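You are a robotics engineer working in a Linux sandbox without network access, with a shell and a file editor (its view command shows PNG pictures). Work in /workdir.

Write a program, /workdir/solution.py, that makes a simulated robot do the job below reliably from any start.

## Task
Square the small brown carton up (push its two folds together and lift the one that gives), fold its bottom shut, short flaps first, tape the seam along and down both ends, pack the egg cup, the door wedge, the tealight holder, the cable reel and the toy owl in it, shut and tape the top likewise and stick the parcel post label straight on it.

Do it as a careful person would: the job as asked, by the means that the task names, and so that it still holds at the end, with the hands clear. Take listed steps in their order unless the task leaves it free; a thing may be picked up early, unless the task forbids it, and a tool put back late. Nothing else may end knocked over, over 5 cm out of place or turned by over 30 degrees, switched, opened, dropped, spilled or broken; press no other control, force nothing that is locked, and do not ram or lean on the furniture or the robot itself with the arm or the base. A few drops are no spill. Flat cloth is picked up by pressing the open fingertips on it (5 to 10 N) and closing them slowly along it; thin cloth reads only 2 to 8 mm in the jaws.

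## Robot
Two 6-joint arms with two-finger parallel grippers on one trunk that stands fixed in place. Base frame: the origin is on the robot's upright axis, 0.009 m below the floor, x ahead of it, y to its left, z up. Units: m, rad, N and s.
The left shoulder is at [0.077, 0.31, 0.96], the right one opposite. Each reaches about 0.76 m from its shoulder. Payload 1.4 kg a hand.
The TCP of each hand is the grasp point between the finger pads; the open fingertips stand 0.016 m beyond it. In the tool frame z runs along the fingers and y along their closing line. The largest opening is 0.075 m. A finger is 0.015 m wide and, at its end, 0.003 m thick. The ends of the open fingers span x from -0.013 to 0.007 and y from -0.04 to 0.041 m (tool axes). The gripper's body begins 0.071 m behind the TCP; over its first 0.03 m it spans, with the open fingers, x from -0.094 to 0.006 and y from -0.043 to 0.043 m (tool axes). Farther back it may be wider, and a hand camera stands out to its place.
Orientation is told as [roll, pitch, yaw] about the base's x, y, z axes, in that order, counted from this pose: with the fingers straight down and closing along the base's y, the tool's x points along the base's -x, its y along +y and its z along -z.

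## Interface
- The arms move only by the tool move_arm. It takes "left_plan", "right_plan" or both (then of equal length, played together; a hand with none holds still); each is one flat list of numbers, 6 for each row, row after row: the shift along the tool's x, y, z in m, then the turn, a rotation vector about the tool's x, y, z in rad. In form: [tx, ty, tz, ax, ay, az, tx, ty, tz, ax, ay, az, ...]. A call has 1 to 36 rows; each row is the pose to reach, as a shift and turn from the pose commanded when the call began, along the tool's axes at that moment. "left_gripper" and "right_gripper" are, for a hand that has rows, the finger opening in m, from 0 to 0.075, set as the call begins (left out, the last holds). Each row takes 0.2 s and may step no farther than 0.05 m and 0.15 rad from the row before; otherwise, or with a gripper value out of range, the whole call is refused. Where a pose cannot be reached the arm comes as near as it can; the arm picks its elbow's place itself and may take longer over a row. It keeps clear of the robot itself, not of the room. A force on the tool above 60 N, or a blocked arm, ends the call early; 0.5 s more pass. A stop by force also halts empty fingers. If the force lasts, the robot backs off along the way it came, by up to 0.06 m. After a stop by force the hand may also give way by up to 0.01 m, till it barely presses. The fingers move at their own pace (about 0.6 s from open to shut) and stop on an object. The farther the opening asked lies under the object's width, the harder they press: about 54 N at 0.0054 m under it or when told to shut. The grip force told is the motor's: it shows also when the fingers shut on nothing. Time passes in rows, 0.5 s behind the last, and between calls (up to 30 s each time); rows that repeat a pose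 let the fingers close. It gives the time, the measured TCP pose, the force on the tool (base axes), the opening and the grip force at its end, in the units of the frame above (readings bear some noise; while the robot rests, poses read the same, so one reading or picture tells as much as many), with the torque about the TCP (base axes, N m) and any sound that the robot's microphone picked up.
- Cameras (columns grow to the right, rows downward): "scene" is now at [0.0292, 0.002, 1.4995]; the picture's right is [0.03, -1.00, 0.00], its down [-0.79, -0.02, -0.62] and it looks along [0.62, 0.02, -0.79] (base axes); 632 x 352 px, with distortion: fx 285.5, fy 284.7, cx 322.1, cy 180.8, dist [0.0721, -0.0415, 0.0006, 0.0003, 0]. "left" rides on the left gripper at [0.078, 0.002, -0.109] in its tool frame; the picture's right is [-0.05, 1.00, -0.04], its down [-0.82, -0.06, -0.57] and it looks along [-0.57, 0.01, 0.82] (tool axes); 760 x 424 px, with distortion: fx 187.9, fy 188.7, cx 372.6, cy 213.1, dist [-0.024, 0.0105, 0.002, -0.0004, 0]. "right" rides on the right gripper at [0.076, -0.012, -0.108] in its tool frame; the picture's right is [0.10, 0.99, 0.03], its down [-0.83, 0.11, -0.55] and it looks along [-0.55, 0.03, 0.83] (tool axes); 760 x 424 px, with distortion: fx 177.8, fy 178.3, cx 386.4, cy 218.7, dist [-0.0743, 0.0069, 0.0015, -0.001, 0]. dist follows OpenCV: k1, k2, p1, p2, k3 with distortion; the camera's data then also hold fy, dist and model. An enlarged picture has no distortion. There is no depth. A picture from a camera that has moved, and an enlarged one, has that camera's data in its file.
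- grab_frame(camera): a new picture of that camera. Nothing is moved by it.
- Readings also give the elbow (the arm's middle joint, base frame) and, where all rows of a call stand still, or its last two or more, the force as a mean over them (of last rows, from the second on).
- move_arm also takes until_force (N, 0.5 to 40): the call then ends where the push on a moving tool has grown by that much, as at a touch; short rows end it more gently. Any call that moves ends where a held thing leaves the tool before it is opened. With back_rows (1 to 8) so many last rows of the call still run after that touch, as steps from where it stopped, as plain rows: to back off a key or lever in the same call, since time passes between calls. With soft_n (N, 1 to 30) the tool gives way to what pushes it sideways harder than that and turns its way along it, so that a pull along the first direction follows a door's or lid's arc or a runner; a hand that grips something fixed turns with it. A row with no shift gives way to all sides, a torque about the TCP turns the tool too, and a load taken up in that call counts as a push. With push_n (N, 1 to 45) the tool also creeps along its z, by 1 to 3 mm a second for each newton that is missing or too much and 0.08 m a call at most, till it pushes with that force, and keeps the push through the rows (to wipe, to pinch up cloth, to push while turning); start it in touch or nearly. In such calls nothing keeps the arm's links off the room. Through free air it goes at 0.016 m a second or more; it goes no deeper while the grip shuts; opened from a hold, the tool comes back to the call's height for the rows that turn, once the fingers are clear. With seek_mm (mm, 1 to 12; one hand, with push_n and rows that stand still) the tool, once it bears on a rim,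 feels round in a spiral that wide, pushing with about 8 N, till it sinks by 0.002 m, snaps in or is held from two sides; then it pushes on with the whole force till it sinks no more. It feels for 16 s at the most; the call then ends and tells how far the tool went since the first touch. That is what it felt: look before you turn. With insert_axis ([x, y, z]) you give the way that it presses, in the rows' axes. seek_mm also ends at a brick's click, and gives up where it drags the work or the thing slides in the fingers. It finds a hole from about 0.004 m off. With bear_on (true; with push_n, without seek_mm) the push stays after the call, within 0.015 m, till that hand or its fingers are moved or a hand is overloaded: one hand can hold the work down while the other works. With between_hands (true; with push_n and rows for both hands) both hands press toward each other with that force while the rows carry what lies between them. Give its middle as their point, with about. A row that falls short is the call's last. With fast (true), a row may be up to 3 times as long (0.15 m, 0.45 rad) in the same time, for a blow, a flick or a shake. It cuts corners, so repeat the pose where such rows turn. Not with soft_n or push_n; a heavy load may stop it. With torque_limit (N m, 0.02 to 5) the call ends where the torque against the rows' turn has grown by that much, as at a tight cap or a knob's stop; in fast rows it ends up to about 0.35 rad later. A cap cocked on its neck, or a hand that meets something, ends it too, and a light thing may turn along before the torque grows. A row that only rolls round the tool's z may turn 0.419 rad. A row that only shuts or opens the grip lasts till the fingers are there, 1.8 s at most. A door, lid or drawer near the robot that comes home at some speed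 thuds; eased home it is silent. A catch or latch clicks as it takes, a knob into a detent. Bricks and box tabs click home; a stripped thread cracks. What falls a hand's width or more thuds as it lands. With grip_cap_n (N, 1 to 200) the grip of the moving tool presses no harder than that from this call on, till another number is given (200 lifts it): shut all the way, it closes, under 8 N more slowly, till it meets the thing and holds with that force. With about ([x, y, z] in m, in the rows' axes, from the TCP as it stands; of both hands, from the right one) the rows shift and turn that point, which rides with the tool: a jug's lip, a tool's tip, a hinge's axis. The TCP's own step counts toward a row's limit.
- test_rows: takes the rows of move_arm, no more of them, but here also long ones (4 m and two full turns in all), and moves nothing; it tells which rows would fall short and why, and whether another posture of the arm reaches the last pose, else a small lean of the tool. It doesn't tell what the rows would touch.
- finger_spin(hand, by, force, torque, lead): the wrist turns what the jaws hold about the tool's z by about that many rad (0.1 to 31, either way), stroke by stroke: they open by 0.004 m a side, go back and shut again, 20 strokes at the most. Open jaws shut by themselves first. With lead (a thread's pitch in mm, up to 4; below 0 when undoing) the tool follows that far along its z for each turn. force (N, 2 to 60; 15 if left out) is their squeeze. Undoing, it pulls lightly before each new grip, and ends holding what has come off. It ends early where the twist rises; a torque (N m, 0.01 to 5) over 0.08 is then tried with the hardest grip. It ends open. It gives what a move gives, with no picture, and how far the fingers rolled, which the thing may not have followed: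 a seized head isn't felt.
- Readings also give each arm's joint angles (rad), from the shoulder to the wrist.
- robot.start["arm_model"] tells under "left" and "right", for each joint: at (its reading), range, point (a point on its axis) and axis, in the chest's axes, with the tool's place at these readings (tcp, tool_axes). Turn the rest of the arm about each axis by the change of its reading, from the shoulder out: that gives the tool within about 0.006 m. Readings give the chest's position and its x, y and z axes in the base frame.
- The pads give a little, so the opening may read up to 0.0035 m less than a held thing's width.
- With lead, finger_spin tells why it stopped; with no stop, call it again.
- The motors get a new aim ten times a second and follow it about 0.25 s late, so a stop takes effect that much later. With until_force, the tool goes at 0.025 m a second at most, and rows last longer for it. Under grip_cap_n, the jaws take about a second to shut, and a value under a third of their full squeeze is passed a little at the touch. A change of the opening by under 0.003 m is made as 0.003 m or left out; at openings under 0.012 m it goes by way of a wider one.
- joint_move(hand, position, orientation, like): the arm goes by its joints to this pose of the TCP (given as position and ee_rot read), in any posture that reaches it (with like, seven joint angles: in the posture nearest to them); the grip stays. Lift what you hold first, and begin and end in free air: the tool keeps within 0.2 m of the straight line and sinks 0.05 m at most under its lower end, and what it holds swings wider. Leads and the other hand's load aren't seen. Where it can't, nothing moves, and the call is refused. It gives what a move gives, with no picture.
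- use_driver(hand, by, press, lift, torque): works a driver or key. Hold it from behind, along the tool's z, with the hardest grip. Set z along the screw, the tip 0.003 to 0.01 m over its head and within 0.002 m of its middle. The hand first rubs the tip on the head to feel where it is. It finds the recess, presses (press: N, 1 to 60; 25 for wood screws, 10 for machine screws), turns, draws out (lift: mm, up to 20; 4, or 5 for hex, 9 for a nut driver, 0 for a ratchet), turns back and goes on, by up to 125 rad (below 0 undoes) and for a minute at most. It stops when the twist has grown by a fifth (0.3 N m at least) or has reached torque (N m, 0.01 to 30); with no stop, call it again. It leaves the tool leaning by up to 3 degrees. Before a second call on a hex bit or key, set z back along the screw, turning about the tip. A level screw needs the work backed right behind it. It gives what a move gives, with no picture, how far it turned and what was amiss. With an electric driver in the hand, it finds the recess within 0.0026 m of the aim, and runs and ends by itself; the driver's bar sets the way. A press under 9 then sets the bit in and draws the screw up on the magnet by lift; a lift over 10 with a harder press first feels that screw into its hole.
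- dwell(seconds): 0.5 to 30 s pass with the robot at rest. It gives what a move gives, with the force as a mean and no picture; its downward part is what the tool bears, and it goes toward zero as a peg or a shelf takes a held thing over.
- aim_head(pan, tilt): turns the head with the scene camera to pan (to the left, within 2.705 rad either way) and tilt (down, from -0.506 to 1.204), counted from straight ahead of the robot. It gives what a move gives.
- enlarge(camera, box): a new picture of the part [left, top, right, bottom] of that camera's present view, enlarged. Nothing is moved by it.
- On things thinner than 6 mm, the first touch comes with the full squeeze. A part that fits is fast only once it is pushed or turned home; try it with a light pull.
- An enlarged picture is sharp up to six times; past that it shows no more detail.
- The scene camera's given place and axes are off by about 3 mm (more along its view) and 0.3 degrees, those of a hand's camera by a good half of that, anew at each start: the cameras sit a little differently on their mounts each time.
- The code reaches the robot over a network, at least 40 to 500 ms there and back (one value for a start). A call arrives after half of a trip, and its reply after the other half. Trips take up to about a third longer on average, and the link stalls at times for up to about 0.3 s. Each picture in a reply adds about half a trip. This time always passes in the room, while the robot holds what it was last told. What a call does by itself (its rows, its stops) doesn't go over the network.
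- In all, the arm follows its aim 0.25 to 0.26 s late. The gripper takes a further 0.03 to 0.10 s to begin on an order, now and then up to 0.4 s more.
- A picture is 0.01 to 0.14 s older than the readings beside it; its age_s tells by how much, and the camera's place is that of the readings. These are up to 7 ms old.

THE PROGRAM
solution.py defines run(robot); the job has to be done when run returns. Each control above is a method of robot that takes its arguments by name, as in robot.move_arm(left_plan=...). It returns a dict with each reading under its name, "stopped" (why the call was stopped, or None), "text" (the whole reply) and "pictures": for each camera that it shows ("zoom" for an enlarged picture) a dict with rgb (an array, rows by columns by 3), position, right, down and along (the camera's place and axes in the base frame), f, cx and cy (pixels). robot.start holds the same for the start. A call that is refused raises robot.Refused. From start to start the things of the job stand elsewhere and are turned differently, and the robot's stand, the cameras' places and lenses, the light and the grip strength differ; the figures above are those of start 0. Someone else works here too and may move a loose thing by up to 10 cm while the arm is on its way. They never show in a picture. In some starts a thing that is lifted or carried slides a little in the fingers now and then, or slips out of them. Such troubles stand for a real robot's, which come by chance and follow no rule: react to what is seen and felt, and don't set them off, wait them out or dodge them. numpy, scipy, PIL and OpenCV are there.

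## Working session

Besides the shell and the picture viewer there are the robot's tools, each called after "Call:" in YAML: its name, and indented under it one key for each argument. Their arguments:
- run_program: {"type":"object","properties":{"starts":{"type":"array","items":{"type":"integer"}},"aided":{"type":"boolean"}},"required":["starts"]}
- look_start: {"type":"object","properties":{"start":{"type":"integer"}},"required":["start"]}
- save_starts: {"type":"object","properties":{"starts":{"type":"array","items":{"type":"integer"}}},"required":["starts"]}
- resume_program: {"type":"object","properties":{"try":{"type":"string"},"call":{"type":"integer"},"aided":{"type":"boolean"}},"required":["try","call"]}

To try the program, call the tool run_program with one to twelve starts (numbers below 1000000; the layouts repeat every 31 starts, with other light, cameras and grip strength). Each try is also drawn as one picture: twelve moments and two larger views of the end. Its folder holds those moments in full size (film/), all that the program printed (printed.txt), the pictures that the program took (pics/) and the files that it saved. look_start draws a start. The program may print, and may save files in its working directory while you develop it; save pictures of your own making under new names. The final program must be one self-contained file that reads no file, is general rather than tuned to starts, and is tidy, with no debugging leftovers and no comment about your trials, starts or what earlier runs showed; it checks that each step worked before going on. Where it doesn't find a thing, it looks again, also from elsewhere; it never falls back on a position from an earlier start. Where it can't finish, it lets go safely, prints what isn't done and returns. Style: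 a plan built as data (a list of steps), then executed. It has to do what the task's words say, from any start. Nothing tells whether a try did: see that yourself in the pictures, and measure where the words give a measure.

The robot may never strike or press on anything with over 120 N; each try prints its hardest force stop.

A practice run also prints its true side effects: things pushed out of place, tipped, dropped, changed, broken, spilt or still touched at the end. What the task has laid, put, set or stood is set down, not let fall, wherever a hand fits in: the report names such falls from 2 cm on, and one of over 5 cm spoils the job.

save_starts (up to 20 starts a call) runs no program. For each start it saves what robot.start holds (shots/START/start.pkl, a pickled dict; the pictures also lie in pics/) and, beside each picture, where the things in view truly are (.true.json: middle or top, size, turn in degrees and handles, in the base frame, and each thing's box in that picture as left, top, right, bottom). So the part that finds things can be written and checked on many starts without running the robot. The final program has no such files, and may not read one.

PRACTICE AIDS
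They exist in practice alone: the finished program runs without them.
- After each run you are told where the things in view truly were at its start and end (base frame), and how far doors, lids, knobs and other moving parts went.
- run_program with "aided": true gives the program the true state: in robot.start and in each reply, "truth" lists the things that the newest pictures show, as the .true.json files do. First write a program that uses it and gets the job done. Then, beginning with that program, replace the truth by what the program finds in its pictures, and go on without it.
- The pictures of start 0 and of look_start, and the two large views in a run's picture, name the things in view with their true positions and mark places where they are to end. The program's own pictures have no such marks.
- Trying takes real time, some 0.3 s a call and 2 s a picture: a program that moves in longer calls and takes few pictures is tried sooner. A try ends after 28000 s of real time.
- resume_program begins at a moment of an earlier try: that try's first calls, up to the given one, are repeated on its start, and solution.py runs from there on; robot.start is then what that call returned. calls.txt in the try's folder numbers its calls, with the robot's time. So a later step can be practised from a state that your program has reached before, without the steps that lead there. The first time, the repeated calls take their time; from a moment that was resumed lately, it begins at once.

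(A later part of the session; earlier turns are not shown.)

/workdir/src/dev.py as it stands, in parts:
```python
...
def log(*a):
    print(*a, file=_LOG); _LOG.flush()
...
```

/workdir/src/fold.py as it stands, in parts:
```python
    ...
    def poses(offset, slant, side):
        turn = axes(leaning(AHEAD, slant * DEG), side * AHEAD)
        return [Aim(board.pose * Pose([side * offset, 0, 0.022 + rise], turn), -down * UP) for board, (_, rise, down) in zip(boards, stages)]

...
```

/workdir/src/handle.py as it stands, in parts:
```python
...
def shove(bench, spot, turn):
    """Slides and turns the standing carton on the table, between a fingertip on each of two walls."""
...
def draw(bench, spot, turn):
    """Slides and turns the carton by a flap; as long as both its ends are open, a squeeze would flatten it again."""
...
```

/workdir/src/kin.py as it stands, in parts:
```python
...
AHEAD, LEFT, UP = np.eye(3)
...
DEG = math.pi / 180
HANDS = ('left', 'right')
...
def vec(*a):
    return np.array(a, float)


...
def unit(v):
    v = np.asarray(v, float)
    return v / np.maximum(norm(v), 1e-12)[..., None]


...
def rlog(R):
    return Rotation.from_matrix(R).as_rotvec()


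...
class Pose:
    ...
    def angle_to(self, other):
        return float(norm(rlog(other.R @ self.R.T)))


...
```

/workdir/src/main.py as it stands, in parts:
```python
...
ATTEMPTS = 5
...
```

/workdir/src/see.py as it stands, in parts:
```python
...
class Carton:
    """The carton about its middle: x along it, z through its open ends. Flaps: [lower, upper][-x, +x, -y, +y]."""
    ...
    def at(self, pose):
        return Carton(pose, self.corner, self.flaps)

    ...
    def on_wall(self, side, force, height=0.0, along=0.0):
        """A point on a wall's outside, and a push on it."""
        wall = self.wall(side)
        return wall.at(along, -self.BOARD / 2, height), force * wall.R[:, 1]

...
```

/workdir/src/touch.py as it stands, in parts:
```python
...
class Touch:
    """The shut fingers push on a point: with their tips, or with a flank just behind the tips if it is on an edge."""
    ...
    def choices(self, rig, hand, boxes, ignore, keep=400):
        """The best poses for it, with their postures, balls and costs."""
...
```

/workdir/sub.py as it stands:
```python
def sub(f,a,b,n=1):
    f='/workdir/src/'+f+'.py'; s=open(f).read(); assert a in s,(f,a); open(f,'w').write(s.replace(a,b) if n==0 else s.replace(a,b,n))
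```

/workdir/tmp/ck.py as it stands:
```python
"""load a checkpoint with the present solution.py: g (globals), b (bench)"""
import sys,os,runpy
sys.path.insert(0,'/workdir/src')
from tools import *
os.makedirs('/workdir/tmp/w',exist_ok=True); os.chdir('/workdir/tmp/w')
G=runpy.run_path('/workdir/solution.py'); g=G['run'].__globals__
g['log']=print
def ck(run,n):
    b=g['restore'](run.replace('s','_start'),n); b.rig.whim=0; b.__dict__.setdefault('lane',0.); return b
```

View /workdir/tmp/a.png

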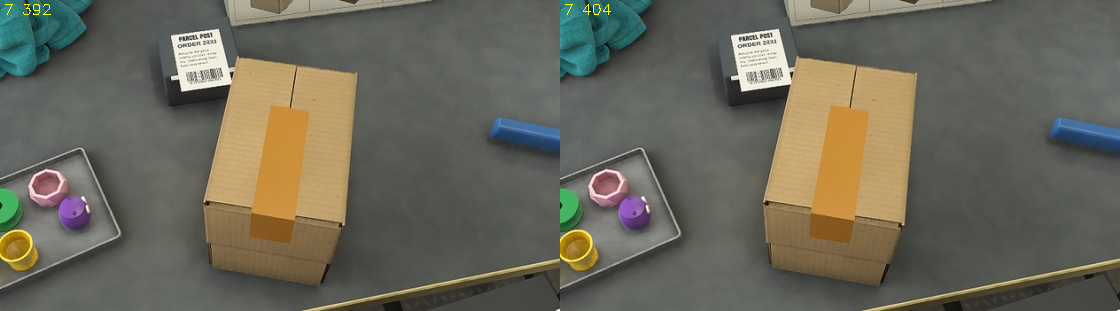

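```bash
cd /workdir && sed -n '/^class Carton/,/^def flat_carton/p' src/*.py | cut -c1-170
```

```text
class Carton:
    """The carton about its middle: x along it, z through its open ends. Flaps: [lower, upper][-x, +x, -y, +y]."""
    LENGTH, WIDTH, HEIGHT, FLAP, BOARD = 0.22, 0.15, 0.101, 0.0757, 0.0035

    def __init__(self, pose, corner=2 * DEG, flaps=None):
        self.pose, self.corner = pose, corner
        self.flaps = np.zeros((2, 4)) if flaps is None else np.array(flaps, float)

    def wall(self, side):
        """A wall's middle, with y pointing inward."""
        along = vec(self.LENGTH / 2, 0, 0)
        across = self.WIDTH / 2 * vec(-math.cos(self.corner), math.sin(self.corner), 0)
        middle, span = ((-along, -across), (along, across), (-across, along), (across, -along))[side]
        R = rot(UP, bearing(span))
        return self.pose * Pose(middle - self.BOARD / 2 * R[:, 1], R)

    def panels(self):
        """Each wall, followed by its lower flap and its upper flap."""
        boxes = []
        for side in range(4):
            wall = self.wall(side)
            span, rim = (self.WIDTH / 2, self.HEIGHT / 2 - self.BOARD) if side < 2 else (self.LENGTH / 2, self.HEIGHT / 2)
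            boxes.append(Box(wall, (span, self.BOARD / 2, rim)))
            for end, angle in zip((-1, 1), self.flaps[:, side]):
                flap = wall * Pose(end * rim * UP, rot(AHEAD, -end * angle)) * Pose(end * self.FLAP / 2 * UP)
                boxes.append(Box(flap, (span - 0.003, self.BOARD / 2, self.FLAP / 2)))
        return boxes

    def at(self, pose):
        return Carton(pose, self.corner, self.flaps)

    def folded(self, angles):
        """The same with some upper flaps at other angles, given in degrees for each side."""
        carton = self.at(self.pose)
        for side, angle in angles.items():
            carton.flaps[1, side] = angle * DEG
        return carton

    def resting(self, level):
        lowest = min(box.pose.p[2] - np.abs(box.pose.R[2]) @ box.half for box in self.panels())
        return self.at(self.pose.moved((level - lowest) * UP))

    def renamed(self):
        """The same standing carton, told with z up and x to the robot's right."""
        R, corner, flaps = self.pose.R, self.corner, self.flaps
        if R[2, 2] < -0.5:
            R, corner, flaps = R * [1, -1, -1], math.pi - corner, flaps[::-1, [0, 1, 3, 2]]
        if R[1, 0] > 0:
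            R, flaps = R * [-1, -1, 1], flaps[:, [1, 0, 3, 2]]
        return Carton(Pose(self.pose.p, R), corner, flaps)

    def on_wall(self, side, force, height=0.0, along=0.0):
        """A point on a wall's outside, and a push on it."""
        wall = self.wall(side)
        return wall.at(along, -self.BOARD / 2, height), force * wall.R[:, 1]

    def on_flap(self, side, force, radius=0.058, along=0.0):
        """A point on an upper flap's outside, and a push on it."""
        flap = self.panels()[3 * side + 2].pose
        return flap.at(along, -self.BOARD / 2, radius - self.FLAP / 2), force * flap.R[:, 1]

    def lid(self):
        """The middle of the shut upper end."""
        return Pose(self.pose.p + (self.HEIGHT + self.BOARD) / 2 * UP, rot(UP, bearing(self.pose.R[:, 0])))


def ray_depths(eye, rays, boxes):
    """How far along each ray it meets the first of these boxes."""
    nearest = np.full(len(rays), np.inf)
    for box in boxes:
        start, d = box.pose.local(eye), rays @ box.pose.R + 1e-12
        a, b = (-box.half - start) / d, (box.half - start) / d
        enter, leave = np.minimum(a, b).max(1), np.maximum(a, b).min(1)
        nearest = np.where((enter < leave) & (enter > 0), np.minimum(nearest, enter), nearest)
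    return nearest


def hidden(view, points):
    """Which points the robot's arms hide in this picture."""
    middles, radii = view.arms
    d, m = points - view.pose.p, middles - view.pose.p
    along = unit(d) @ m.T
    return ((norm(m) ** 2 - along ** 2 < (radii + 0.004) ** 2) & (along > 0) & (along < norm(d)[:, None])
            & (norm(m) > radii + 0.04)).any(1)


def sample(image, pixels):
    pixels = np.asarray(pixels, np.float32)
    flat = pixels.reshape(len(pixels), -1, 2)
    values = cv2.remap(image, flat[..., 0], flat[..., 1], cv2.INTER_LINEAR, borderMode=cv2.BORDER_REPLICATE)
    return values.reshape(pixels.shape[:-1] + image.shape[2:])


def table_colour(view, level):
    points = np.array([(x, y, level) for x in np.arange(0.36, 0.9, 0.015) for y in np.arange(-0.8, 0.4, 0.015)])
    points = points[view.shows(points) & ~hidden(view, points)]
    for colours in (sample(view.rgb, view.project(points)) if len(points) else view.rgb[0, :1], view.rgb[::8, ::8].reshape(-1, 3)):
        colours = colours + 1.0
        paleness = colours.min(1) / colours.max(1)
        if (paleness > 0.65).sum() > 30:
            break
    colours = colours[paleness >= min(0.75, np.percentile(paleness, 90))]
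    tint = colours[:, 0] / colours[:, 2]
    return np.median(colours[np.abs(tint - np.sort(tint)[len(tint) // 3]) < 0.08], 0)


def warmth(view, level):
    """A picture that is bright on cardboard and about zero on the table and all that is grey."""
    if not hasattr(view, 'warm'):
        grey = table_colour(view, level)
        rgb = cv2.GaussianBlur(view.rgb.astype(np.float32), (0, 0), 0.7)
        view.warm = rgb[..., 0] - np.float32(grey[0] / grey[2]) * rgb[..., 2]
    return view.warm


def outline(view, boxes, spacing=0.008):
    """Points of the boxes' silhouette: each one's box, its place on that box and the outward way in the picture."""
    owners, places, tangents, outward = [], [], [], []
    for k, box in enumerate(boxes):
        eye = box.pose.local(view.pose.p)
        for axis, si, sj in itertools.product((0, 2), (-1, 1), (-1, 1)):
            i, j = (axis + 1) % 3, (axis + 2) % 3
            if (si * eye[i] > box.half[i]) != (sj * eye[j] > box.half[j]):
                n = max(2, int(2 * box.half[axis] / spacing))
                edge = np.zeros((n, 3))
                edge[:, axis], edge[:, i], edge[:, j] = (np.arange(n) * 2 + 1) / n - 1, si, sj
                owners += [k] * n
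                places.append(edge * box.half)
                tangents += [box.pose.R[:, axis]] * n
                outward += [si * box.pose.R[:, i] + sj * box.pose.R[:, j]] * n
    owners, places = np.array(owners), np.vstack(places)
    points = on_boxes(boxes, owners, places)
    pixels = view.project(points)
    normals = unit(view.project(points + 1e-4 * np.array(tangents)) - pixels) @ [[0, 1], [-1, 0]]
    normals *= np.sign(((view.project(points + 1e-4 * np.array(outward)) - pixels) * normals).sum(1))[:, None]
    keep = view.shows(points) & ~hidden(view, points)
    for gap in (0.3, 2, 5):
        keep &= np.isinf(ray_depths(view.pose.p, view.rays(pixels + gap * normals), boxes))
    return owners[keep], places[keep], normals[keep]


def on_boxes(boxes, owners, places):
    R, p = np.array([b.pose.R for b in boxes]), np.array([b.pose.p for b in boxes])
    return np.einsum('nij,nj->ni', R[owners], places) + p[owners]


def match_outline(view, image, boxes, reach):
    """Seeks, within this many pixels of the silhouette, where the picture falls off to the background."""
    owners, places, normals = outline(view, boxes)
    if not len(owners):
        return owners, places, normals, normals, 0
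    pixels = view.project(on_boxes(boxes, owners, places))
    half = int(np.clip(reach / 4, 2, 6))
    steps = np.arange(-int(reach) - half - 1, int(reach) + half + 2)
    profiles = sample(image, pixels[:, None] + steps[:, None] * normals[:, None])
    level = max(np.percentile(profiles[:, :half], 60), 8.0)
    profiles = np.clip(profiles / level, -0.15, 1.4)
    kernel = np.r_[np.ones(half), 0, -np.ones(half)].astype(np.float32) / half
    fall = cv2.filter2D(profiles, -1, kernel[None])[:, half:-half]
    steps = steps[half:-half]
    best = (fall * (1 - 0.4 * (steps / reach) ** 2))[:, 1:-1].argmax(1) + 1
    a, b, c = (fall[np.arange(len(fall)), best + k] for k in (-1, 0, 1))
    shift = steps[best] + np.clip((c - a) / (2 * (b - np.minimum(a, c)) + 1e-6), -0.5, 0.5)
    good = (b > 0.3) & (b >= a) & (b >= c)
    return owners[good], places[good], normals[good], (pixels + shift[:, None] * normals)[good], len(good)


def misfit(view, boxes, match):
    owners, places, normals, pixels, _ = match
    return ((view.project(on_boxes(boxes, owners, places)) - pixels) * normals).sum(1)


def fit_outline(views, level, model, spreads, reaches):
    """Varies model(x), which gives boxes and may set the views' poses, till it fits the pictures' cardboard.

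    Gives x and the share of the silhouette that fits. Reaches are in rad."""
    x = np.zeros(len(spreads))
    for reach in reaches:
        boxes = model(x * spreads)
        matches = [match_outline(v, warmth(v, level), boxes, max(3.0, reach * v.K[0, 0])) for v in views]

        def residuals(x):
            boxes = model(x * spreads)
            return np.concatenate([misfit(v, boxes, m) / v.K[0, 0] for v, m in zip(views, matches)]) / (reach / 6)

        for _ in range(3):
            r = residuals(x)
            J = np.column_stack([(residuals(x + 1e-3 * e) - r) / 1e-3 for e in np.eye(len(x))])
            dx = np.zeros(len(x))
            for _ in range(4):
                w = 0.25 / (1 + (r + J @ dx) ** 2)
                dx = -np.linalg.solve(J.T @ (w[:, None] * J) + np.eye(len(x)), J.T @ (w * r) + x)
            x = x + dx
    return x * spreads, (np.abs(residuals(x)) < 2).sum() / max(1, sum(m[-1] for m in matches))
from handle import *  # LOCAL

# ---------------------------------------------------------------- squaring the carton up
# Poses here are told from the lying carton's left fold on the table, with x toward the right fold; angles are in degrees.

FORK = 0.05


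def left_fold(bench):
    carton = bench.carton
    return level_pose(*carton.wall(FAR).p[:2], bench.level, bearing(carton.pose.R[:, 0])) * Pose(-Carton.LENGTH / 2 * AHEAD)


def right_fold(angle):
    return Carton.LENGTH * AHEAD + Carton.WIDTH * leaning(AHEAD, (90 + angle) * DEG)


def lying(fold, angle):
    return Carton(flat_carton(*fold.at(right_fold(angle) / 2), bearing(fold.R[:, 0])).pose, angle * DEG).resting(fold.p[2])


def anvil(slant, tilt):
    """The left fingertips, on the table against the left fold."""
    way = heading(slant * DEG)
    return fingertips(vec(-0.003 - 0.007 * abs(way[1]), 0, 0.002), leaning(way, tilt * DEG), np.cross(way, UP))


def lifter(slant, tilt, angle=2):
    """The right fingertips against the right fold."""
    way = -heading(-slant * DEG)
    return fingertips(right_fold(angle) + (0.003 + 0.005 * abs(way[1]) + angle * 3e-5) * AHEAD, leaning(way, (tilt + angle / 10) * DEG), np.cross(UP, way))


def fork(slant, angle):
    """The open right fingers astride the raised fold."""
    inward, half = leaning(-AHEAD, (90 - angle / 2) * DEG), angle / 2 * DEG
    point = right_fold(angle) + Carton.BOARD * UP + (FORK / 2 * math.cos(half) - Carton.BOARD) / math.sin(half) * inward
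    return fingertips(point, inward + math.tan(slant * DEG) * LEFT, -LEFT)


def squaring_place(bench):
    """Where the left fold should lie for both hands to have room and the carton to be stood up afterwards."""
    now, boxes = left_fold(bench), [box for name in ('feeder', 'tray', 'leaflet') for box in bench.rig.obstacles[name]]
    sheet = [(u, v, 0.01) for u in np.linspace(0, 0.37, 9) for v in np.linspace(-0.127, 0.127, 6)]
    folds = [now] + [level_pose(x, y, bench.level, yaw * DEG) for x in np.arange(0.35, 0.55, 0.015)
                     for y in np.arange(-0.26, 0.07, 0.015) for yaw in (-104, -97, -90, -83, -76)]

    def unfit(fold):
        inset = bench.table.local(fold.at([(0, 0, 0), right_fold(0)]))
        room = min(box.distance(fold.at(sheet)).min() for box in boxes)
        return (8 * shortfall(room, 0.02) + 3 * shortfall(inset[:, 0].min(), 0.1) + 4 * shortfall(inset[1, 1] - 0.25, 0.17)
                + 3 * shortfall(fold.at(0.11, 0, 0)[0] - 0.36, 0.08) + abs(bearing(fold.R[:, 0]) - ACROSS)
                + norm(fold.p - now.p) + 0.25 * (fold is not now))

    costs = vec(*map(unfit, folds))
    for hand, pose, slants in zip(HANDS, (anvil, lifter), ((0, 18), (10, 35))):
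        costs += rate(bench.rig, hand, {(fold, slant): slant / 100 for fold in folds for slant in slants},
                      lambda fold, slant: [fold * pose(slant, 36).moved(x * AHEAD) for x in (-0.015, 0.015)],
                      0, None, ('carton', 'arm', 'table', 'tape gun')).reshape(-1, 2).min(1)
    log('squaring', now, folds[costs.argmin()], '%.2f' % costs.min())  # DEV
    return folds[costs.argmin()]


def touch_folds(bench, fold, poses):
    """Sets the fingertips down beside the folds; at the flat carton, they then slide in along the table."""
    rig, inward = bench.rig, {'left': 0.012 * AHEAD, 'right': -0.012 * AHEAD}
    beside, against = ({h: fold * poses[h].moved(way * inward[h]) for h in HANDS} for way in (-1, 1))
    bring(rig, {h: beside[h].moved(0.04 * UP) for h in HANDS}, {'left': 0.0, 'right': 0.01})
    bench.confirm_carton()
    sliding = {h: [beside[h], Aim(beside[h], -2.2 * UP), Aim(against[h], -2.2 * UP)] for h in HANDS}
    rig.move(sliding if bench.carton.corner < 10 * DEG else beside, step=0.008, rest=1)
    return beside


def slide(bench, goal, dip):
    """Slides the flat carton over the table between the fingertips, which are aimed this far under the table's top."""
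    rig, fold, poses = bench.rig, left_fold(bench), {}
    for hand, pose in zip(HANDS, (anvil, lifter)):
        options = {(slant, tilt): abs(slant) / 100 + abs(tilt - 30) / 100 for slant in range(-30, 91, 10) for tilt in range(10, 46, 5)}
        poses[hand] = pose(*choose(rig, hand, options, lambda *o: [end * pose(*o).moved(x * AHEAD) for end in (fold, goal) for x in (-0.012, 0.012)],
                                   0.01, None, ('carton', 'arm', 'table'))[0])
    beside, carried = touch_folds(bench, fold, poses), goal * fold.inv()
    bench.expect(lying(goal, 2))
    holds = {h: (fold * poses[h]).moved((rig.pose(h).p[2] - rig.aim[h].p[2] - dip) * UP) for h in HANDS}
    rig.move({h: [Aim(holds[h], force * fold.R[:, 0])] * 3 + [Aim(carried * holds[h], force * goal.R[:, 0])]
              for h, force in zip(HANDS, (5, -5))}, step=0.008, turn=0.04, rest=2)
    state(bench, [np.round((rig.pose(h).p - rig.aim[h].p) * 1000) for h in HANDS])  # DEV
    rig.move({h: [carried * beside[h], carried * beside[h].moved(0.05 * UP)] for h in HANDS}, step=0.012)
    rig.park()
    bench.find_carton()


def square_up(bench):
    """Pushes the folds together, lifts the right one, and holds the walls bent past square so that they stay square."""
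    rig, goal, ignore = bench.rig, bench.squaring_place, ('carton', 'arm', 'table')
    for slack, dip in ((0.012, 0.001), (0.025, 0.003), (0.035, 0.005)):
        fold = left_fold(bench)
        if bench.carton.corner < 10 * DEG and (norm(fold.p - goal.p) > slack or fold.angle_to(goal) > 7 * slack):
            slide(bench, goal, dip)
    fold, corner = left_fold(bench), bench.carton.corner / DEG
< truncated lines 295-472 >
...2, 23)]
    rig.move({'left': [holding_shut(lid, *stage, *hold) for stage in stages]}, step=0.01, rest=1)
    state(bench, ('holding', np.round(lid.local(rig.pose('left').at(TIP)), 4)))  # DEV
    require(lid.local(rig.pose('left').at(TIP))[2] < 0.025, 'the flaps do not go down')
    shut = carton.folded(dict.fromkeys(range(4), 90))
    seen, share = fit_carton(bench.view_of(shut.pose.p, 0.42), bench.level, shut)
    log('held', np.round(lid.local(seen.lid().at([(-.11, 0, 0), (.11, 0, 0)])).ravel() * 1000), '%.2f' % share)  # DEV
    bench.expect(shut.at(seen.pose) if share > 0.4 else shut, carton)


def lay_strip(bench):
    """The left hand holds the flaps shut while the gun rolls up the right end and along the seam, past its middle."""
    rig, lid = bench.rig, bench.carton.lid()
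    wall, corner, push = Carton.LENGTH / 2 + Carton.BOARD + ROLLER_RADIUS, 0.103, 6.5
    hold, _ = choose(rig, 'left', {(turn, tilt): abs(turn) / 60 + abs(tilt - 40) / 50 for turn in (0, 10, 20, 30) for tilt in (35, 45, 55, 65)},
                     lambda *o: [holding_shut(lid, height, 0, *o) for height in (0.075, 0)], 0.06, None, ('carton', 'arm'))
    bring(rig, {'left': holding_shut(lid, 0.075, 0, *hold), 'right': rolling(lid, TAPING, wall + 0.025, -0.032, -25)}, {'left': 0.06, 'right': None})
    bench.confirm_carton()
    grasp = present_grasp(bench)
    press_shut(bench, hold)
    lid, held = bench.carton.lid(), rig.aim['left']

    def roll(*stages):
        """Gives where the roller gets to. The left hand takes up most of its push."""
        aims = [rolling(lid * Pose(bench.lane * LEFT), grasp, *stage) for stage in stages]
        rig.move({'right': aims, 'left': [Aim(held, held.force - aim.force * (0.65, 0.65, 0)) for aim in aims]}, step=0.008, turn=0.06, rest=2)
        state(bench, np.round(lid.local((rig.pose('right') * grasp.inv()).at(ROLLER)), 4))  # DEV
        return lid.local(rig.pose('right').at(grasp.local(ROLLER)))

    for stages in ([(wall, -0.034, -25), (wall, -0.034, -25, push)], [(wall, -0.06, -25, push)]):
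        lid = lid * Pose(np.clip(roll(*stages)[0] - wall, -0.02, 0.01) * AHEAD)
    roll((wall, -0.006, -25, push), (wall - 0.003, 0.006, -25, 3), (wall - 0.01, 0.02, -20), (corner, 0.016, -10))
    for _ in range(3):
        along, _, height = roll((corner, 0.016, -5), (corner, ROLLER_RADIUS, 0), (corner, ROLLER_RADIUS, 0, 1, push + 1.5))
        require(height > -0.004, 'the roller has slipped off the edge')
        aside = see_ribbon(bench.view_of(lid.at(corner, 0, 0), 0.2), bench.level, lid * Pose([along, 0, 2 * ROLLER_RADIUS]))
        log('aside %.0f lane %.0f' % (1000 * aside, 1000 * bench.lane))  # DEV
        bench.lane = np.clip(bench.lane - 0.8 * aside, -0.02, 0.02)
        if abs(aside) < 0.006:
            break
    roll((-0.03, ROLLER_RADIUS, 0, 1, push + 1.5))
    roll((-0.03, 0.03, -5), (-0.01, 0.145, -25))
    rig.move({'left': [eased(held), eased(held, 0.07)]}, step=0.012)


def tape_end(bench):
    """Tapes the right end and its half of the seam, and looks at the strip from the head and the right hand."""
    rig = bench.rig
    rig.park()
    lay_gun_ready(bench)
    set_carton(bench, bench.spot, ACROSS, 0.035)
    rig.park()
    take_gun(bench, TAPING)
    lay_strip(bench)
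    lay_down(bench, 'right', bench.gun_rest * TAPING)
    rig.park()
    carton = bench.find_carton()
    lid = carton.lid()
    require(taped(bench.view, bench.level, lid, np.outer(np.linspace(-0.005, 0.105, 12), AHEAD)).all(), 'the tape has not stuck all along the seam')
    end = vec(*[(Carton.LENGTH / 2 + Carton.BOARD, 0, -z) for z in (0.013, 0.021, 0.029, 0.037)])
    close = bench.hand_view('right', lid.at(np.vstack([end + 0.07 * LEFT, end - 0.07 * LEFT])), unit(lid.R[:, 0] + UP), carton.panels())
    rig.park()
    require(taped(close, bench.level, lid, end).all(), 'the tape has not stuck to the end')
"""offline helpers"""
import sys, json, glob, pickle, os, time
sys.path.insert(0,'/workdir/src')
from rig import *
from PIL import Image
np.set_printoptions(precision=4,suppress=True,linewidth=170)
Pose.__repr__ = lambda s: '[%.4f %.4f %.4f | %.1f %.1f %.1f]' % (*s.p, *np.degrees(to_rpy(s.R)))
ARM={h:Arm(h) for h in HANDS}
def load(f):
    f=sorted(glob.glob(f))[0] if '*' in f else f
    d=json.load(open(f[:-4]+'.json')); d['rgb']=np.array(Image.open(f).convert('RGB'))
    v=View(d); v.file=f
    return v
def ortho(v,frame,x0,x1,y0,y1,res,grid=None):
    xs=np.arange(x0,x1,res); ys=np.arange(y1,y0,-res)
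    X,Y=np.meshgrid(xs,ys)
    uv=v.project(frame.at(np.stack([X,Y,0*X],-1))).astype(np.float32)
    im=cv2.remap(v.rgb,uv[...,0],uv[...,1],cv2.INTER_CUBIC)
    if grid:
        o=im.copy()
        for x in np.arange(np.ceil(x0/grid),x1/grid):
            c=int(round((x*grid-x0)/res)); cv2.line(o,(c,0),(c,im.shape[0]),(255,255,255),1); cv2.putText(im,'%d'%round(x*grid*1000),(c+1,10),0,0.33,(255,255,0))
        for y in np.arange(np.ceil(y0/grid),y1/grid):
            c=int(round((y1-y*grid)/res)); cv2.line(o,(0,c),(im.shape[1],c),(255,255,255),1); cv2.putText(im,'%d'%round(y*grid*1000),(1,c-1),0,0.33,(255,255,0))
        im=(0.8*im+0.2*o).astype(np.uint8)
    return im
def save(im,f='/workdir/tmp/a.png'): Image.fromarray(im).save(f)
def sheet(ims,cols,f='/workdir/tmp/a.png',scale=1):
    ims=[cv2.resize(i,None,fx=scale,fy=scale,interpolation=cv2.INTER_AREA) if scale!=1 else i for i in ims]
    h=max(i.shape[0] for i in ims); w=max(i.shape[1] for i in ims)
    W=np.zeros((h*((len(ims)+cols-1)//cols),w*min(cols,len(ims)),3),np.uint8)
    for k,i in enumerate(ims): W[k//cols*h:k//cols*h+i.shape[0],k%cols*w:k%cols*w+i.shape[1]]=i if i.ndim==3 else i[...,None]
    save(W,f)
def rundir(run): return sorted(glob.glob('/workdir/runs/%s*'%run if 'start' not in run else '/workdir/runs/'+run))[0]
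def recs(run):
    out=[]
    with open(rundir(run)+'/rec.pkl','rb') as f:
        while True:
            try: out.append(pickle.load(f))
            except EOFError: return out
def short(n): return n.replace('small brown carton ', '').replace('small brown ', '')
def views(run):
    """all pictures of a run, with .n (call), .cam, .now (readings), .T (truth so far)"""
    fs=[f for f in sorted(glob.glob(rundir(run)+'/pics/*.png'),key=lambda f:int(os.path.basename(f).split('_')[0])) if not os.path.basename(f).startswith('000')]
    rs=recs(run); k=sum(r['name'] in('grab_frame','enlarge') for r in rs)
    out=[];now=None;T={}
    metas=[(f,json.load(open(f[:-4]+'.json'))) for f in fs]; i=0
    for r in rs:
        if 'left_position' in r: now=r
        for t in r.get('truth',[]): T[short(t['name'])]=dict(t,n=r['n'])
        if r['name'] in('grab_frame','enlarge'):
            c=list(r['cams'].values())[0]
            j=next((j for j in range(i,len(metas)) if abs(metas[j][1]['f']-c['f'])<.01 and abs(metas[j][1]['cx']-c['cx'])<.01 and np.allclose(metas[j][1]['position'],c['p
            if j is None: continue
            i=j+1
            v=load(metas[j][0]); v.n=r['n']; v.cam=r['args']['camera']; v.now=now; v.T=dict(T); v.zoom=r['name']=='enlarge'
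            if v.cam in HANDS and now:
                v.mount=P(now,v.cam).inv()*v.pose; v.q=ARM[v.cam].joints(now[v.cam+'_joint angles']); v.pose=ARM[v.cam].forward(v.q+r['offset'][v.cam])*v.mount
            if now: v.arms=arms_of(now,r['offset'])
            out.append(v)
    return out
def P(r,h): return Pose(r[h+'_position'],from_rpy(r[h+'_ee_rot']))
def start(n): return pickle.load(open(f'/workdir/shots/{n}/start.pkl','rb'))
def truth(n):
    T={}
    for f in glob.glob(f'/workdir/shots/{n}/pics/*.true.json'):
        for t in json.load(open(f))['things']: T[short(t['name'])]=t
    return T
from see import *
def arms_of(now,off=None):
    b=[ARM[h].balls(ARM[h].joints(now[h+'_joint angles'])+(0 if off is None else off[h]),now[h+'_gripper_width']) for h in HANDS]
    return np.vstack([x[0] for x in b]),np.concatenate([x[1] for x in b])
def draw(v,boxes,im=None,col=(255,0,0)):
    im=v.rgb.copy() if im is None else im
    o,p,n=outline(v,boxes,0.004)
    if len(o):
      for u in v.project(on_boxes(boxes,o,p)): cv2.circle(im,(int(round(u[0])),int(round(u[1]))),0,col,-1)
    return im
from find import *  # LOCAL

# ---------------------------------------------------------------- choosing how to hold the hands

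TIP = vec(0, 0, 0.011)
TIP_RADIUS = 0.006
UNREACHED = 1000.0


def all_turns(spacing=14 * DEG):
    """Tool axes, evenly spread, with the fingers anywhere from straight down to level."""
    turns = []
    for tilt in np.arange(0.5, 7) * spacing:
        for yaw in np.linspace(-math.pi, math.pi, round(2 * math.pi * math.sin(tilt) / spacing), endpoint=False):
            z = leaning(heading(yaw), tilt)
            turns += [axes(z, rot(z, roll) @ -heading(yaw)) for roll in np.arange(16) * math.pi / 8]
    return np.array(turns)


TURNS = all_turns()


def shortfall(value, wanted):
    return np.maximum(1 - value / wanted, 0) ** 2


def strain(rig, hand, p, R, opening=0.0, boxes=(), ignore=()):
    """The postures for these poses, and how awkward each is: near the arm's limits, these boxes or anything else.

    The fingertips may touch the boxes. The rig's whim makes a repeated attempt choose differently."""
    q, slack = rig.arm[hand].solve(p, R)
    cost, kept = np.full(len(q), UNREACHED), slack > 0.02
    if kept.any():
        cost[kept] = 1.5 * shortfall(slack[kept], 0.3) + 2 * shortfall(rig.room(hand, q[kept], opening, ignore), 0.02)
    if kept.any() and boxes:
        middles, radii = rig.balls(hand, q[kept], opening)
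        gaps = np.min([box.distance(middles) for box in boxes], 0) - radii
        cost[kept] += shortfall(gaps[:, np.r_[2:9, 11:18]].min(1), 0.008) + 2 * shortfall(gaps[:, 18:].min(1), 0.02)
    return q, cost + rig.whim * rig.random.random(len(q))


def rate(rig, hand, options, poses, opening=0.0, scenes=None, ignore=()):
    """The options' own costs, with how ill poses(*option) suit the arm added to them."""
    costs = []
    for k, column in enumerate(zip(*(poses(*option) for option in options))):
        p, R = np.array([pose.p for pose in column]), np.array([pose.R for pose in column])
        costs.append(strain(rig, hand, p, R, opening, scenes[k] if scenes else (), ignore)[1])
    rig.costs = np.array(costs)  # DEV
    return np.max(costs, 0) + 0.3 * np.mean(costs, 0) + list(options.values())


def choose(rig, hand, options, *rating):
    """The best rated of the options, and its cost."""
    total = rate(rig, hand, options, *rating)
    log_choice(hand, list(options)[total.argmin()], total.min(), rig.costs[:, total.argmin()])  # DEV
    return list(options)[total.argmin()], total.min()


class Touch:
    """The shut fingers push on a point: with their tips, or with a flank just behind the tips if it is on an edge."""
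    FLANKS = unit([[-.72, .1, -.69], [-.72, -.1, -.69], [0, .2, -1], [0, -.2, -1]])

    def __init__(self, point, force, on_edge=False):
        self.point, self.force, self.on_edge = point, force, on_edge

    def choices(self, rig, hand, boxes, ignore, keep=400):
        """The best poses for it, with their postures, balls and costs."""
        p = self.point - TIP_RADIUS * unit(self.force) - TURNS @ TIP
        q, cost = strain(rig, hand, p, TURNS, 0.0, boxes, ignore)
        push = unit(self.force) @ TURNS
        cost += 5 * (push @ self.FLANKS.T).max(1) ** 2 + 0.3 * (1 + TURNS[:, 2, 2]) if self.on_edge else 0.3 * (1 - push[:, 2])
        best = np.argsort(cost)[:keep]
        if cost[best[0]] >= UNREACHED:
            raise Failed('the %s arm cannot reach there' % hand)
        middles, radii = rig.balls(hand, q[best], 0.0)
        return dict(p=p[best], R=TURNS[best], q=q[best], cost=cost[best], middles=middles, radii=radii)


def cheapest(rig, choices, others):
    """The cheapest smooth way through the stages' choices that stays off the other arm's balls."""
    total, steps = 0, []
    for k, choice in enumerate(choices):
        if k:
            sums = total + 2 * (((choice['q'][:, None] - choices[k - 1]['q']) * [1, .5, .5, 1, 1, .6]) ** 2).sum(-1)
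            steps.append(sums.argmin(1))
            total = sums.min(1)
        total = total + choice['cost']
        if others:
            total = total + 3 * shortfall(rig.apart((choice['middles'], choice['radii']), others[k]), 0.055)
    picks = [int(total.argmin())]
    for step in steps[::-1]:
        picks.insert(0, step[picks[0]])
    return total.min(), picks


def steer(rig, touches, scenes, ignore=()):
    """An aim for each touch of one hand or both; scenes holds the boxes that are about at each."""
    ignore = ('carton', *ignore) + (('arm',) if len(touches) == 2 else ())
    choices = {h: [t.choices(rig, h, boxes, ignore) for t, boxes in zip(touches[h], scenes)] for h in touches}
    results = []
    for order in itertools.permutations(touches):
        picks, costs, others = {}, {}, None
        for h in order * len(order):
            costs[h], picks[h] = cheapest(rig, choices[h], others)
            others = [(c['middles'][i], c['radii']) for c, i in zip(choices[h], picks[h])]
        results.append((sum(costs.values()), picks))
    picks = min(results, key=lambda r: r[0])[1]
    log('steer %.1f' % min(r[0] for r in results), *[h[0] + ' ' + ','.join('%.0f' % (10 * c['cost'][i]) for c, i in zip(choices[h], picks[h])) for h in touches])  # DEV
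    return {h: [Aim(Pose(c['p'][i], c['R'][i]), t.force) for t, c, i in zip(touches[h], choices[h], picks[h])]
            for h in touches}


def eased(aim, gap=0.0):
    """An aim without its force, drawn back by this gap."""
    return aim.moved(-gap * unit(aim.force))


def fingertips(point, z, x):
    """The pose with the ends of the fingers at this point."""
    return Pose(point, axes(z, x)).back(0.016)


def viewing_postures(rig, hand, points, side=UP, boxes=()):
    """Postures, best first, in which the hand's camera sees these points from near by and from about this side."""
    arm, view, middle = rig.arm[hand], rig.camera[hand], points.mean(0)
    postures = rig.random.uniform([-1.3, -.5, .8, -1.3, -1.3, -1.8], [1.3, 1.1, 2.6, 1.3, 1.3, 1.8], (60000, 6))
    p, R = arm.chain(postures)[:2]
    away = p + R @ view.mount.p - middle
    postures = postures[(norm(away) < 0.5) & (unit(away) @ side > 0.55 + 0.4 * bool(boxes)) & ((unit(away) * R[..., 2]).sum(1) < -0.4)][:1500]
    rated = []
    for q in postures[rig.room(hand, postures) > 0.05] if len(postures) else ():
        view.pose, view.arms = arm.forward(q) * view.mount, rig.balls(hand, q)
        seen = view.shows(points, 15) & ~hidden(view, points) & (ray_depths(view.pose.p, points - view.pose.p, boxes) > 0.97)
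        rated.append((seen.mean() - norm(view.pose.p - middle), q))
    if len(rated) < 6:
        raise Failed('the %s hand finds no place to look from' % hand)
    log('viewing', hand, len(rated), '%.2f' % max(r[0] for r in rated))  # DEV
    return np.array([q for _, q in sorted(rated, key=lambda r: -r[0])])
```

```bash
cd /workdir && cat > tmp/e.py <<'E'
from sub import sub
sub('handle', '''def shove(bench, spot, turn):
    """Slides and turns the standing carton on the table, between a fingertip on each of two walls."""
    rig, carton = bench.rig, bench.carton
    shift = np.r_[spot[:2] - carton.pose.p[:2], 0]
''', '''def shove(bench, spot, turn, repeats):
    """Slides and turns the standing carton between a fingertip on each of two walls; a repeat presses harder and aims farther."""
    rig, carton = bench.rig, bench.carton
    shift, turn = np.r_[spot[:2] - carton.pose.p[:2], 0], turn + repeats * np.clip(turn / 2, -0.08, 0.08)
''')
sub('handle', "c.on_wall(side, 5, 0.025)", "c.on_wall(side, 5 + 0.6 * repeats, 0.025)")
sub('handle', '''    for _ in range(5):
        pose = bench.carton.pose
        turn =''', '''    for repeats in range(5):
        pose = bench.carton.pose
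        turn =''')
sub('handle', '''        (shove if bench.carton.flaps.max() > 70 * DEG else draw)(bench, spot, turn)
''', '''        if bench.carton.flaps.max() > 70 * DEG:
            shove(bench, spot, turn, repeats)
        else:
            draw(bench, spot, turn)
''')
sub('handle', '''    for _ in range(5):
        lid = bench''', '''    for count in range(6):
        lid = bench''')
sub('handle', "shove(bench, bench.spot, ((135 if to_go > 150 else 45) - to_go) * DEG)", "shove(bench, bench.spot, ((132 if to_go > 150 else 42) - to_go) * DEG, max(0, count - 1))")
sub('fake', "lambda b,s,t: W.update", "lambda b,s,t,r: W.update")
E
PYTHONPATH=. python3 tmp/e.py; grep -n "shove(" src/*.py | cut -c1-120; python3 - <<'E'
import glob,re
for d in sorted(glob.glob('runs/05[4-9]_start*')+glob.glob('runs/06*_start*')):
    try: L=open(d+'/log.txt').read().split('\n')
    except: continue
    out=[]
    for l in L:
        if re.match(r'>> \(\d, \[arr',l):
            n=[float(x) for x in re.findall(r'-?\d+\.?\d*',l.split(' bbf')[0])]; out.append('%d(%d,%d)'%(n[-1],n[3],n[6]))
    if out: print(d[5:],*out)
E
```

```text
src/handle.py:39:def shove(bench, spot, turn, repeats):
src/handle.py:103:            shove(bench, spot, turn, repeats)
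src/handle.py:119:        shove(bench, bench.spot, ((132 if to_go > 150 else 42) - to_go) * DEG, max(0, count - 1))
059_start12 80(-11,-6) 56(-13,-6) 7(0,1) 6(-2,2) 0(3,3)
062_start6 79(-10,-5) 53(-15,-1) 33(-2,4) 30(4,7) 1(-1,4)
063_start1 83(-14,-4) 61(-16,0) 27(3,3) 26(5,8) 6(9,4)
063_start8 80(-9,-1) 52(-10,1) 33(2,1) 20(2,2) 0(3,2)
064_start10 79(-10,-3) 25(-10,-3) 27(2,1) 23(4,0) 3(7,0)
064_start11 87(-14,-4) 85(-17,2) 86(0,2) 85(-1,4) 87(8,3) 81(-13,-5) 46(-15,0) 49(4,-2) 44(6,5) 40(36,10)
064_start14 81(-12,-6) 59(-14,-6) 7(2,-2) 6(3,-3) 0(3,1)
064_start16 80(-11,-5) 68(-15,-4) 13(4,1) 12(0,1) 4(7,3)
064_start5 81(-12,-6) 59(-15,-5) 12(-1,3) 10(-3,6) 0(5,7)
```

```bash
cd /workdir && cat > tmp/e.py <<'E'
from sub import sub
sub('touch', '''    """The shut fingers push on a point: with their tips, or with a flank just behind the tips if it is on an edge."""
''', '''    """The shut fingers push on a point: with their tips, or with a flank just behind the tips if it is on an edge.

    With a twist, they should have turned so far about their push since the touch before."""
''')
sub('touch', '''on_edge=False):
        self.point, self.force, self.on_edge = point, force, on_edge''', '''on_edge=False, twist=0.0):
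        self.point, self.force, self.on_edge, self.twist = point, force, on_edge, twist''')
sub('touch', "return dict(p=p[best],", "return dict(touch=self, p=p[best],")
sub('touch', '''            steps.append(sums.argmin(1))
''', '''            if choice['touch'].twist:
                swept = np.cross(unit(choice['touch'].force), choices[k - 1]['R'], axisb=1, axisc=1)
                sums += 6 * (np.einsum('iab,jab->ij', choice['R'], swept) / 2 - choice['touch'].twist) ** 2
            steps.append(sums.argmin(1))
''')
sub('handle', '''near the robot's side, so that its weight lays it over."""''', '''near the robot's side; its weight and their twist lay it over."""''')
sub('handle', '''    touches = {hand: [Touch(pose.at(pivot - side * (Carton.LENGTH / 2 + Carton.BOARD) * AHEAD), 8.5 * side * axis)
                      for pose in poses] for hand, side in zip(HANDS, (1, -1))}
''', '''    touches = {hand: [Touch(pose.at(pivot - side * (Carton.LENGTH / 2 + Carton.BOARD) * AHEAD), 8.5 * side * axis, twist=-side * pose.angle_to(before))
                      for before, pose in zip(poses[:1] + poses, poses)] for hand, side in zip(HANDS, (1, -1))}
''')
E
PYTHONPATH=. python3 tmp/e.py; ./mk FAILS=8; cat > tmp/t.py <<'E'
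from ck import *
import re
def hold(b,ways):
    for h,w in ways.items(): print('  ',h,[int(rlog(c.R@a.R.T)@unit(a.force)/DEG) for a,c in zip(w,w[1:])],[int(math.acos(a.R[:,2]@unit(a.force))/DEG) for a in w])
    raise KeyError
g['take_hold']=hold
for s in (11,10,14,16,5):
    n=int(re.search(r'turn the carton over attempt 0 call (\d+)',open(f'/workdir/runs/064_start{s}/log.txt').read()).group(1))
    b=ck(f'064s{s}',n)
    try: g['lay_over'](b,vec(max(0.44, b.spot[0]), b.spot[1] - 0.06))
    except KeyError: pass
E
(cd tmp; python3 t.py)
```

```text
steer 3.2 l 0,0,0,0,0,0 r 1,1,1,1,1,1
   left [0, -21, -21, 0, 0] [14, 14, 14, 14, 14, 14]
   right [15, 30, 30, 11, 0] [47, 47, 47, 47, 34, 34]
steer 3.3 l 0,0,0,0,0,0 r 1,1,1,1,1,0
   left [-21, -21, -21, 0, 0] [13, 13, 13, 13, 13, 13]
   right [15, 31, 31, 12, 0] [46, 46, 46, 46, 32, 32]
steer 3.4 l 0,0,0,0,0,0 r 1,1,1,1,1,1
   left [-21, -21, -21, 0, 0] [13, 13, 13, 13, 13, 13]
   right [16, 32, 32, 0, 0] [44, 44, 44, 44, 44, 44]
steer 3.0 l 0,0,0,0,0,0 r 1,1,1,1,1,1
   left [0, -21, -21, 0, 0] [14, 14, 14, 14, 14, 14]
   right [18, 37, 37, 0, 0] [33, 33, 33, 33, 33, 33]
steer 3.0 l 0,0,0,0,0,0 r 1,1,1,1,1,1
   left [-21, -21, -21, 0, 0] [14, 14, 14, 14, 14, 14]
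   right [18, 36, 36, 0, 0] [35, 35, 35, 35, 35, 35]
```

```bash
cd /workdir && cat > tmp/e.py <<'E'
from sub import sub
sub('main', "ATTEMPTS = 5", "ATTEMPTS = 8")
sub('main', '''    """Tries a step till its own checks pass."""
    for bench.attempt in range(ATTEMPTS):
''', '''    """Tries a step till its own checks pass; the first few repeats each go about it more firmly and more freely."""
    for count in range(ATTEMPTS):
        bench.attempt = min(count, 3)
''')
E
PYTHONPATH=. python3 tmp/e.py; ./mk FAILS=12; time CL=2.2 ./dry 0 2 5 7 8 9 16 14
```

```text
0 sim 2150 s, cpu 51 s 
  gun_place r [0.5, -0.56, -98.0] 6.61 [0.5 0.5 0.4 1. ] 
  slide l [50, 20] 2.73 [1.9 0.8 0. 0. ] 
  gun_place r [0.5, -0.56, -98.0] 2.76 [0.5 0.5 0.4 1. ]
2
5
7 sim 1962 s, cpu 66 s 
  turn the carton over: XXXXX the right arm finds no free way call 256 
  label plan ((3.64), 'left', (-1, -20), 36, (22, 0, -1, 0))
8
9 sim 2040 s, cpu 59 s 
  squaring [0.35 -0.17 0.74 102.5] [0.41 -0.21 0.74 83.0] 2.22 
  square_up r [60, 35] 2.74 [1.9 0. 0. ] 
  label plan ((4.85), 'right', (1, -20), 36, (32, 180, -1, 0))
16 sim 2124 s, cpu 51 s 
  gun_place r [0.48, -0.58, -98.0] 5.03 [0.9 0.9 0.2 0.6]
14
real	3m51.467s
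user	6m50.214s
sys	0m19.249s
```

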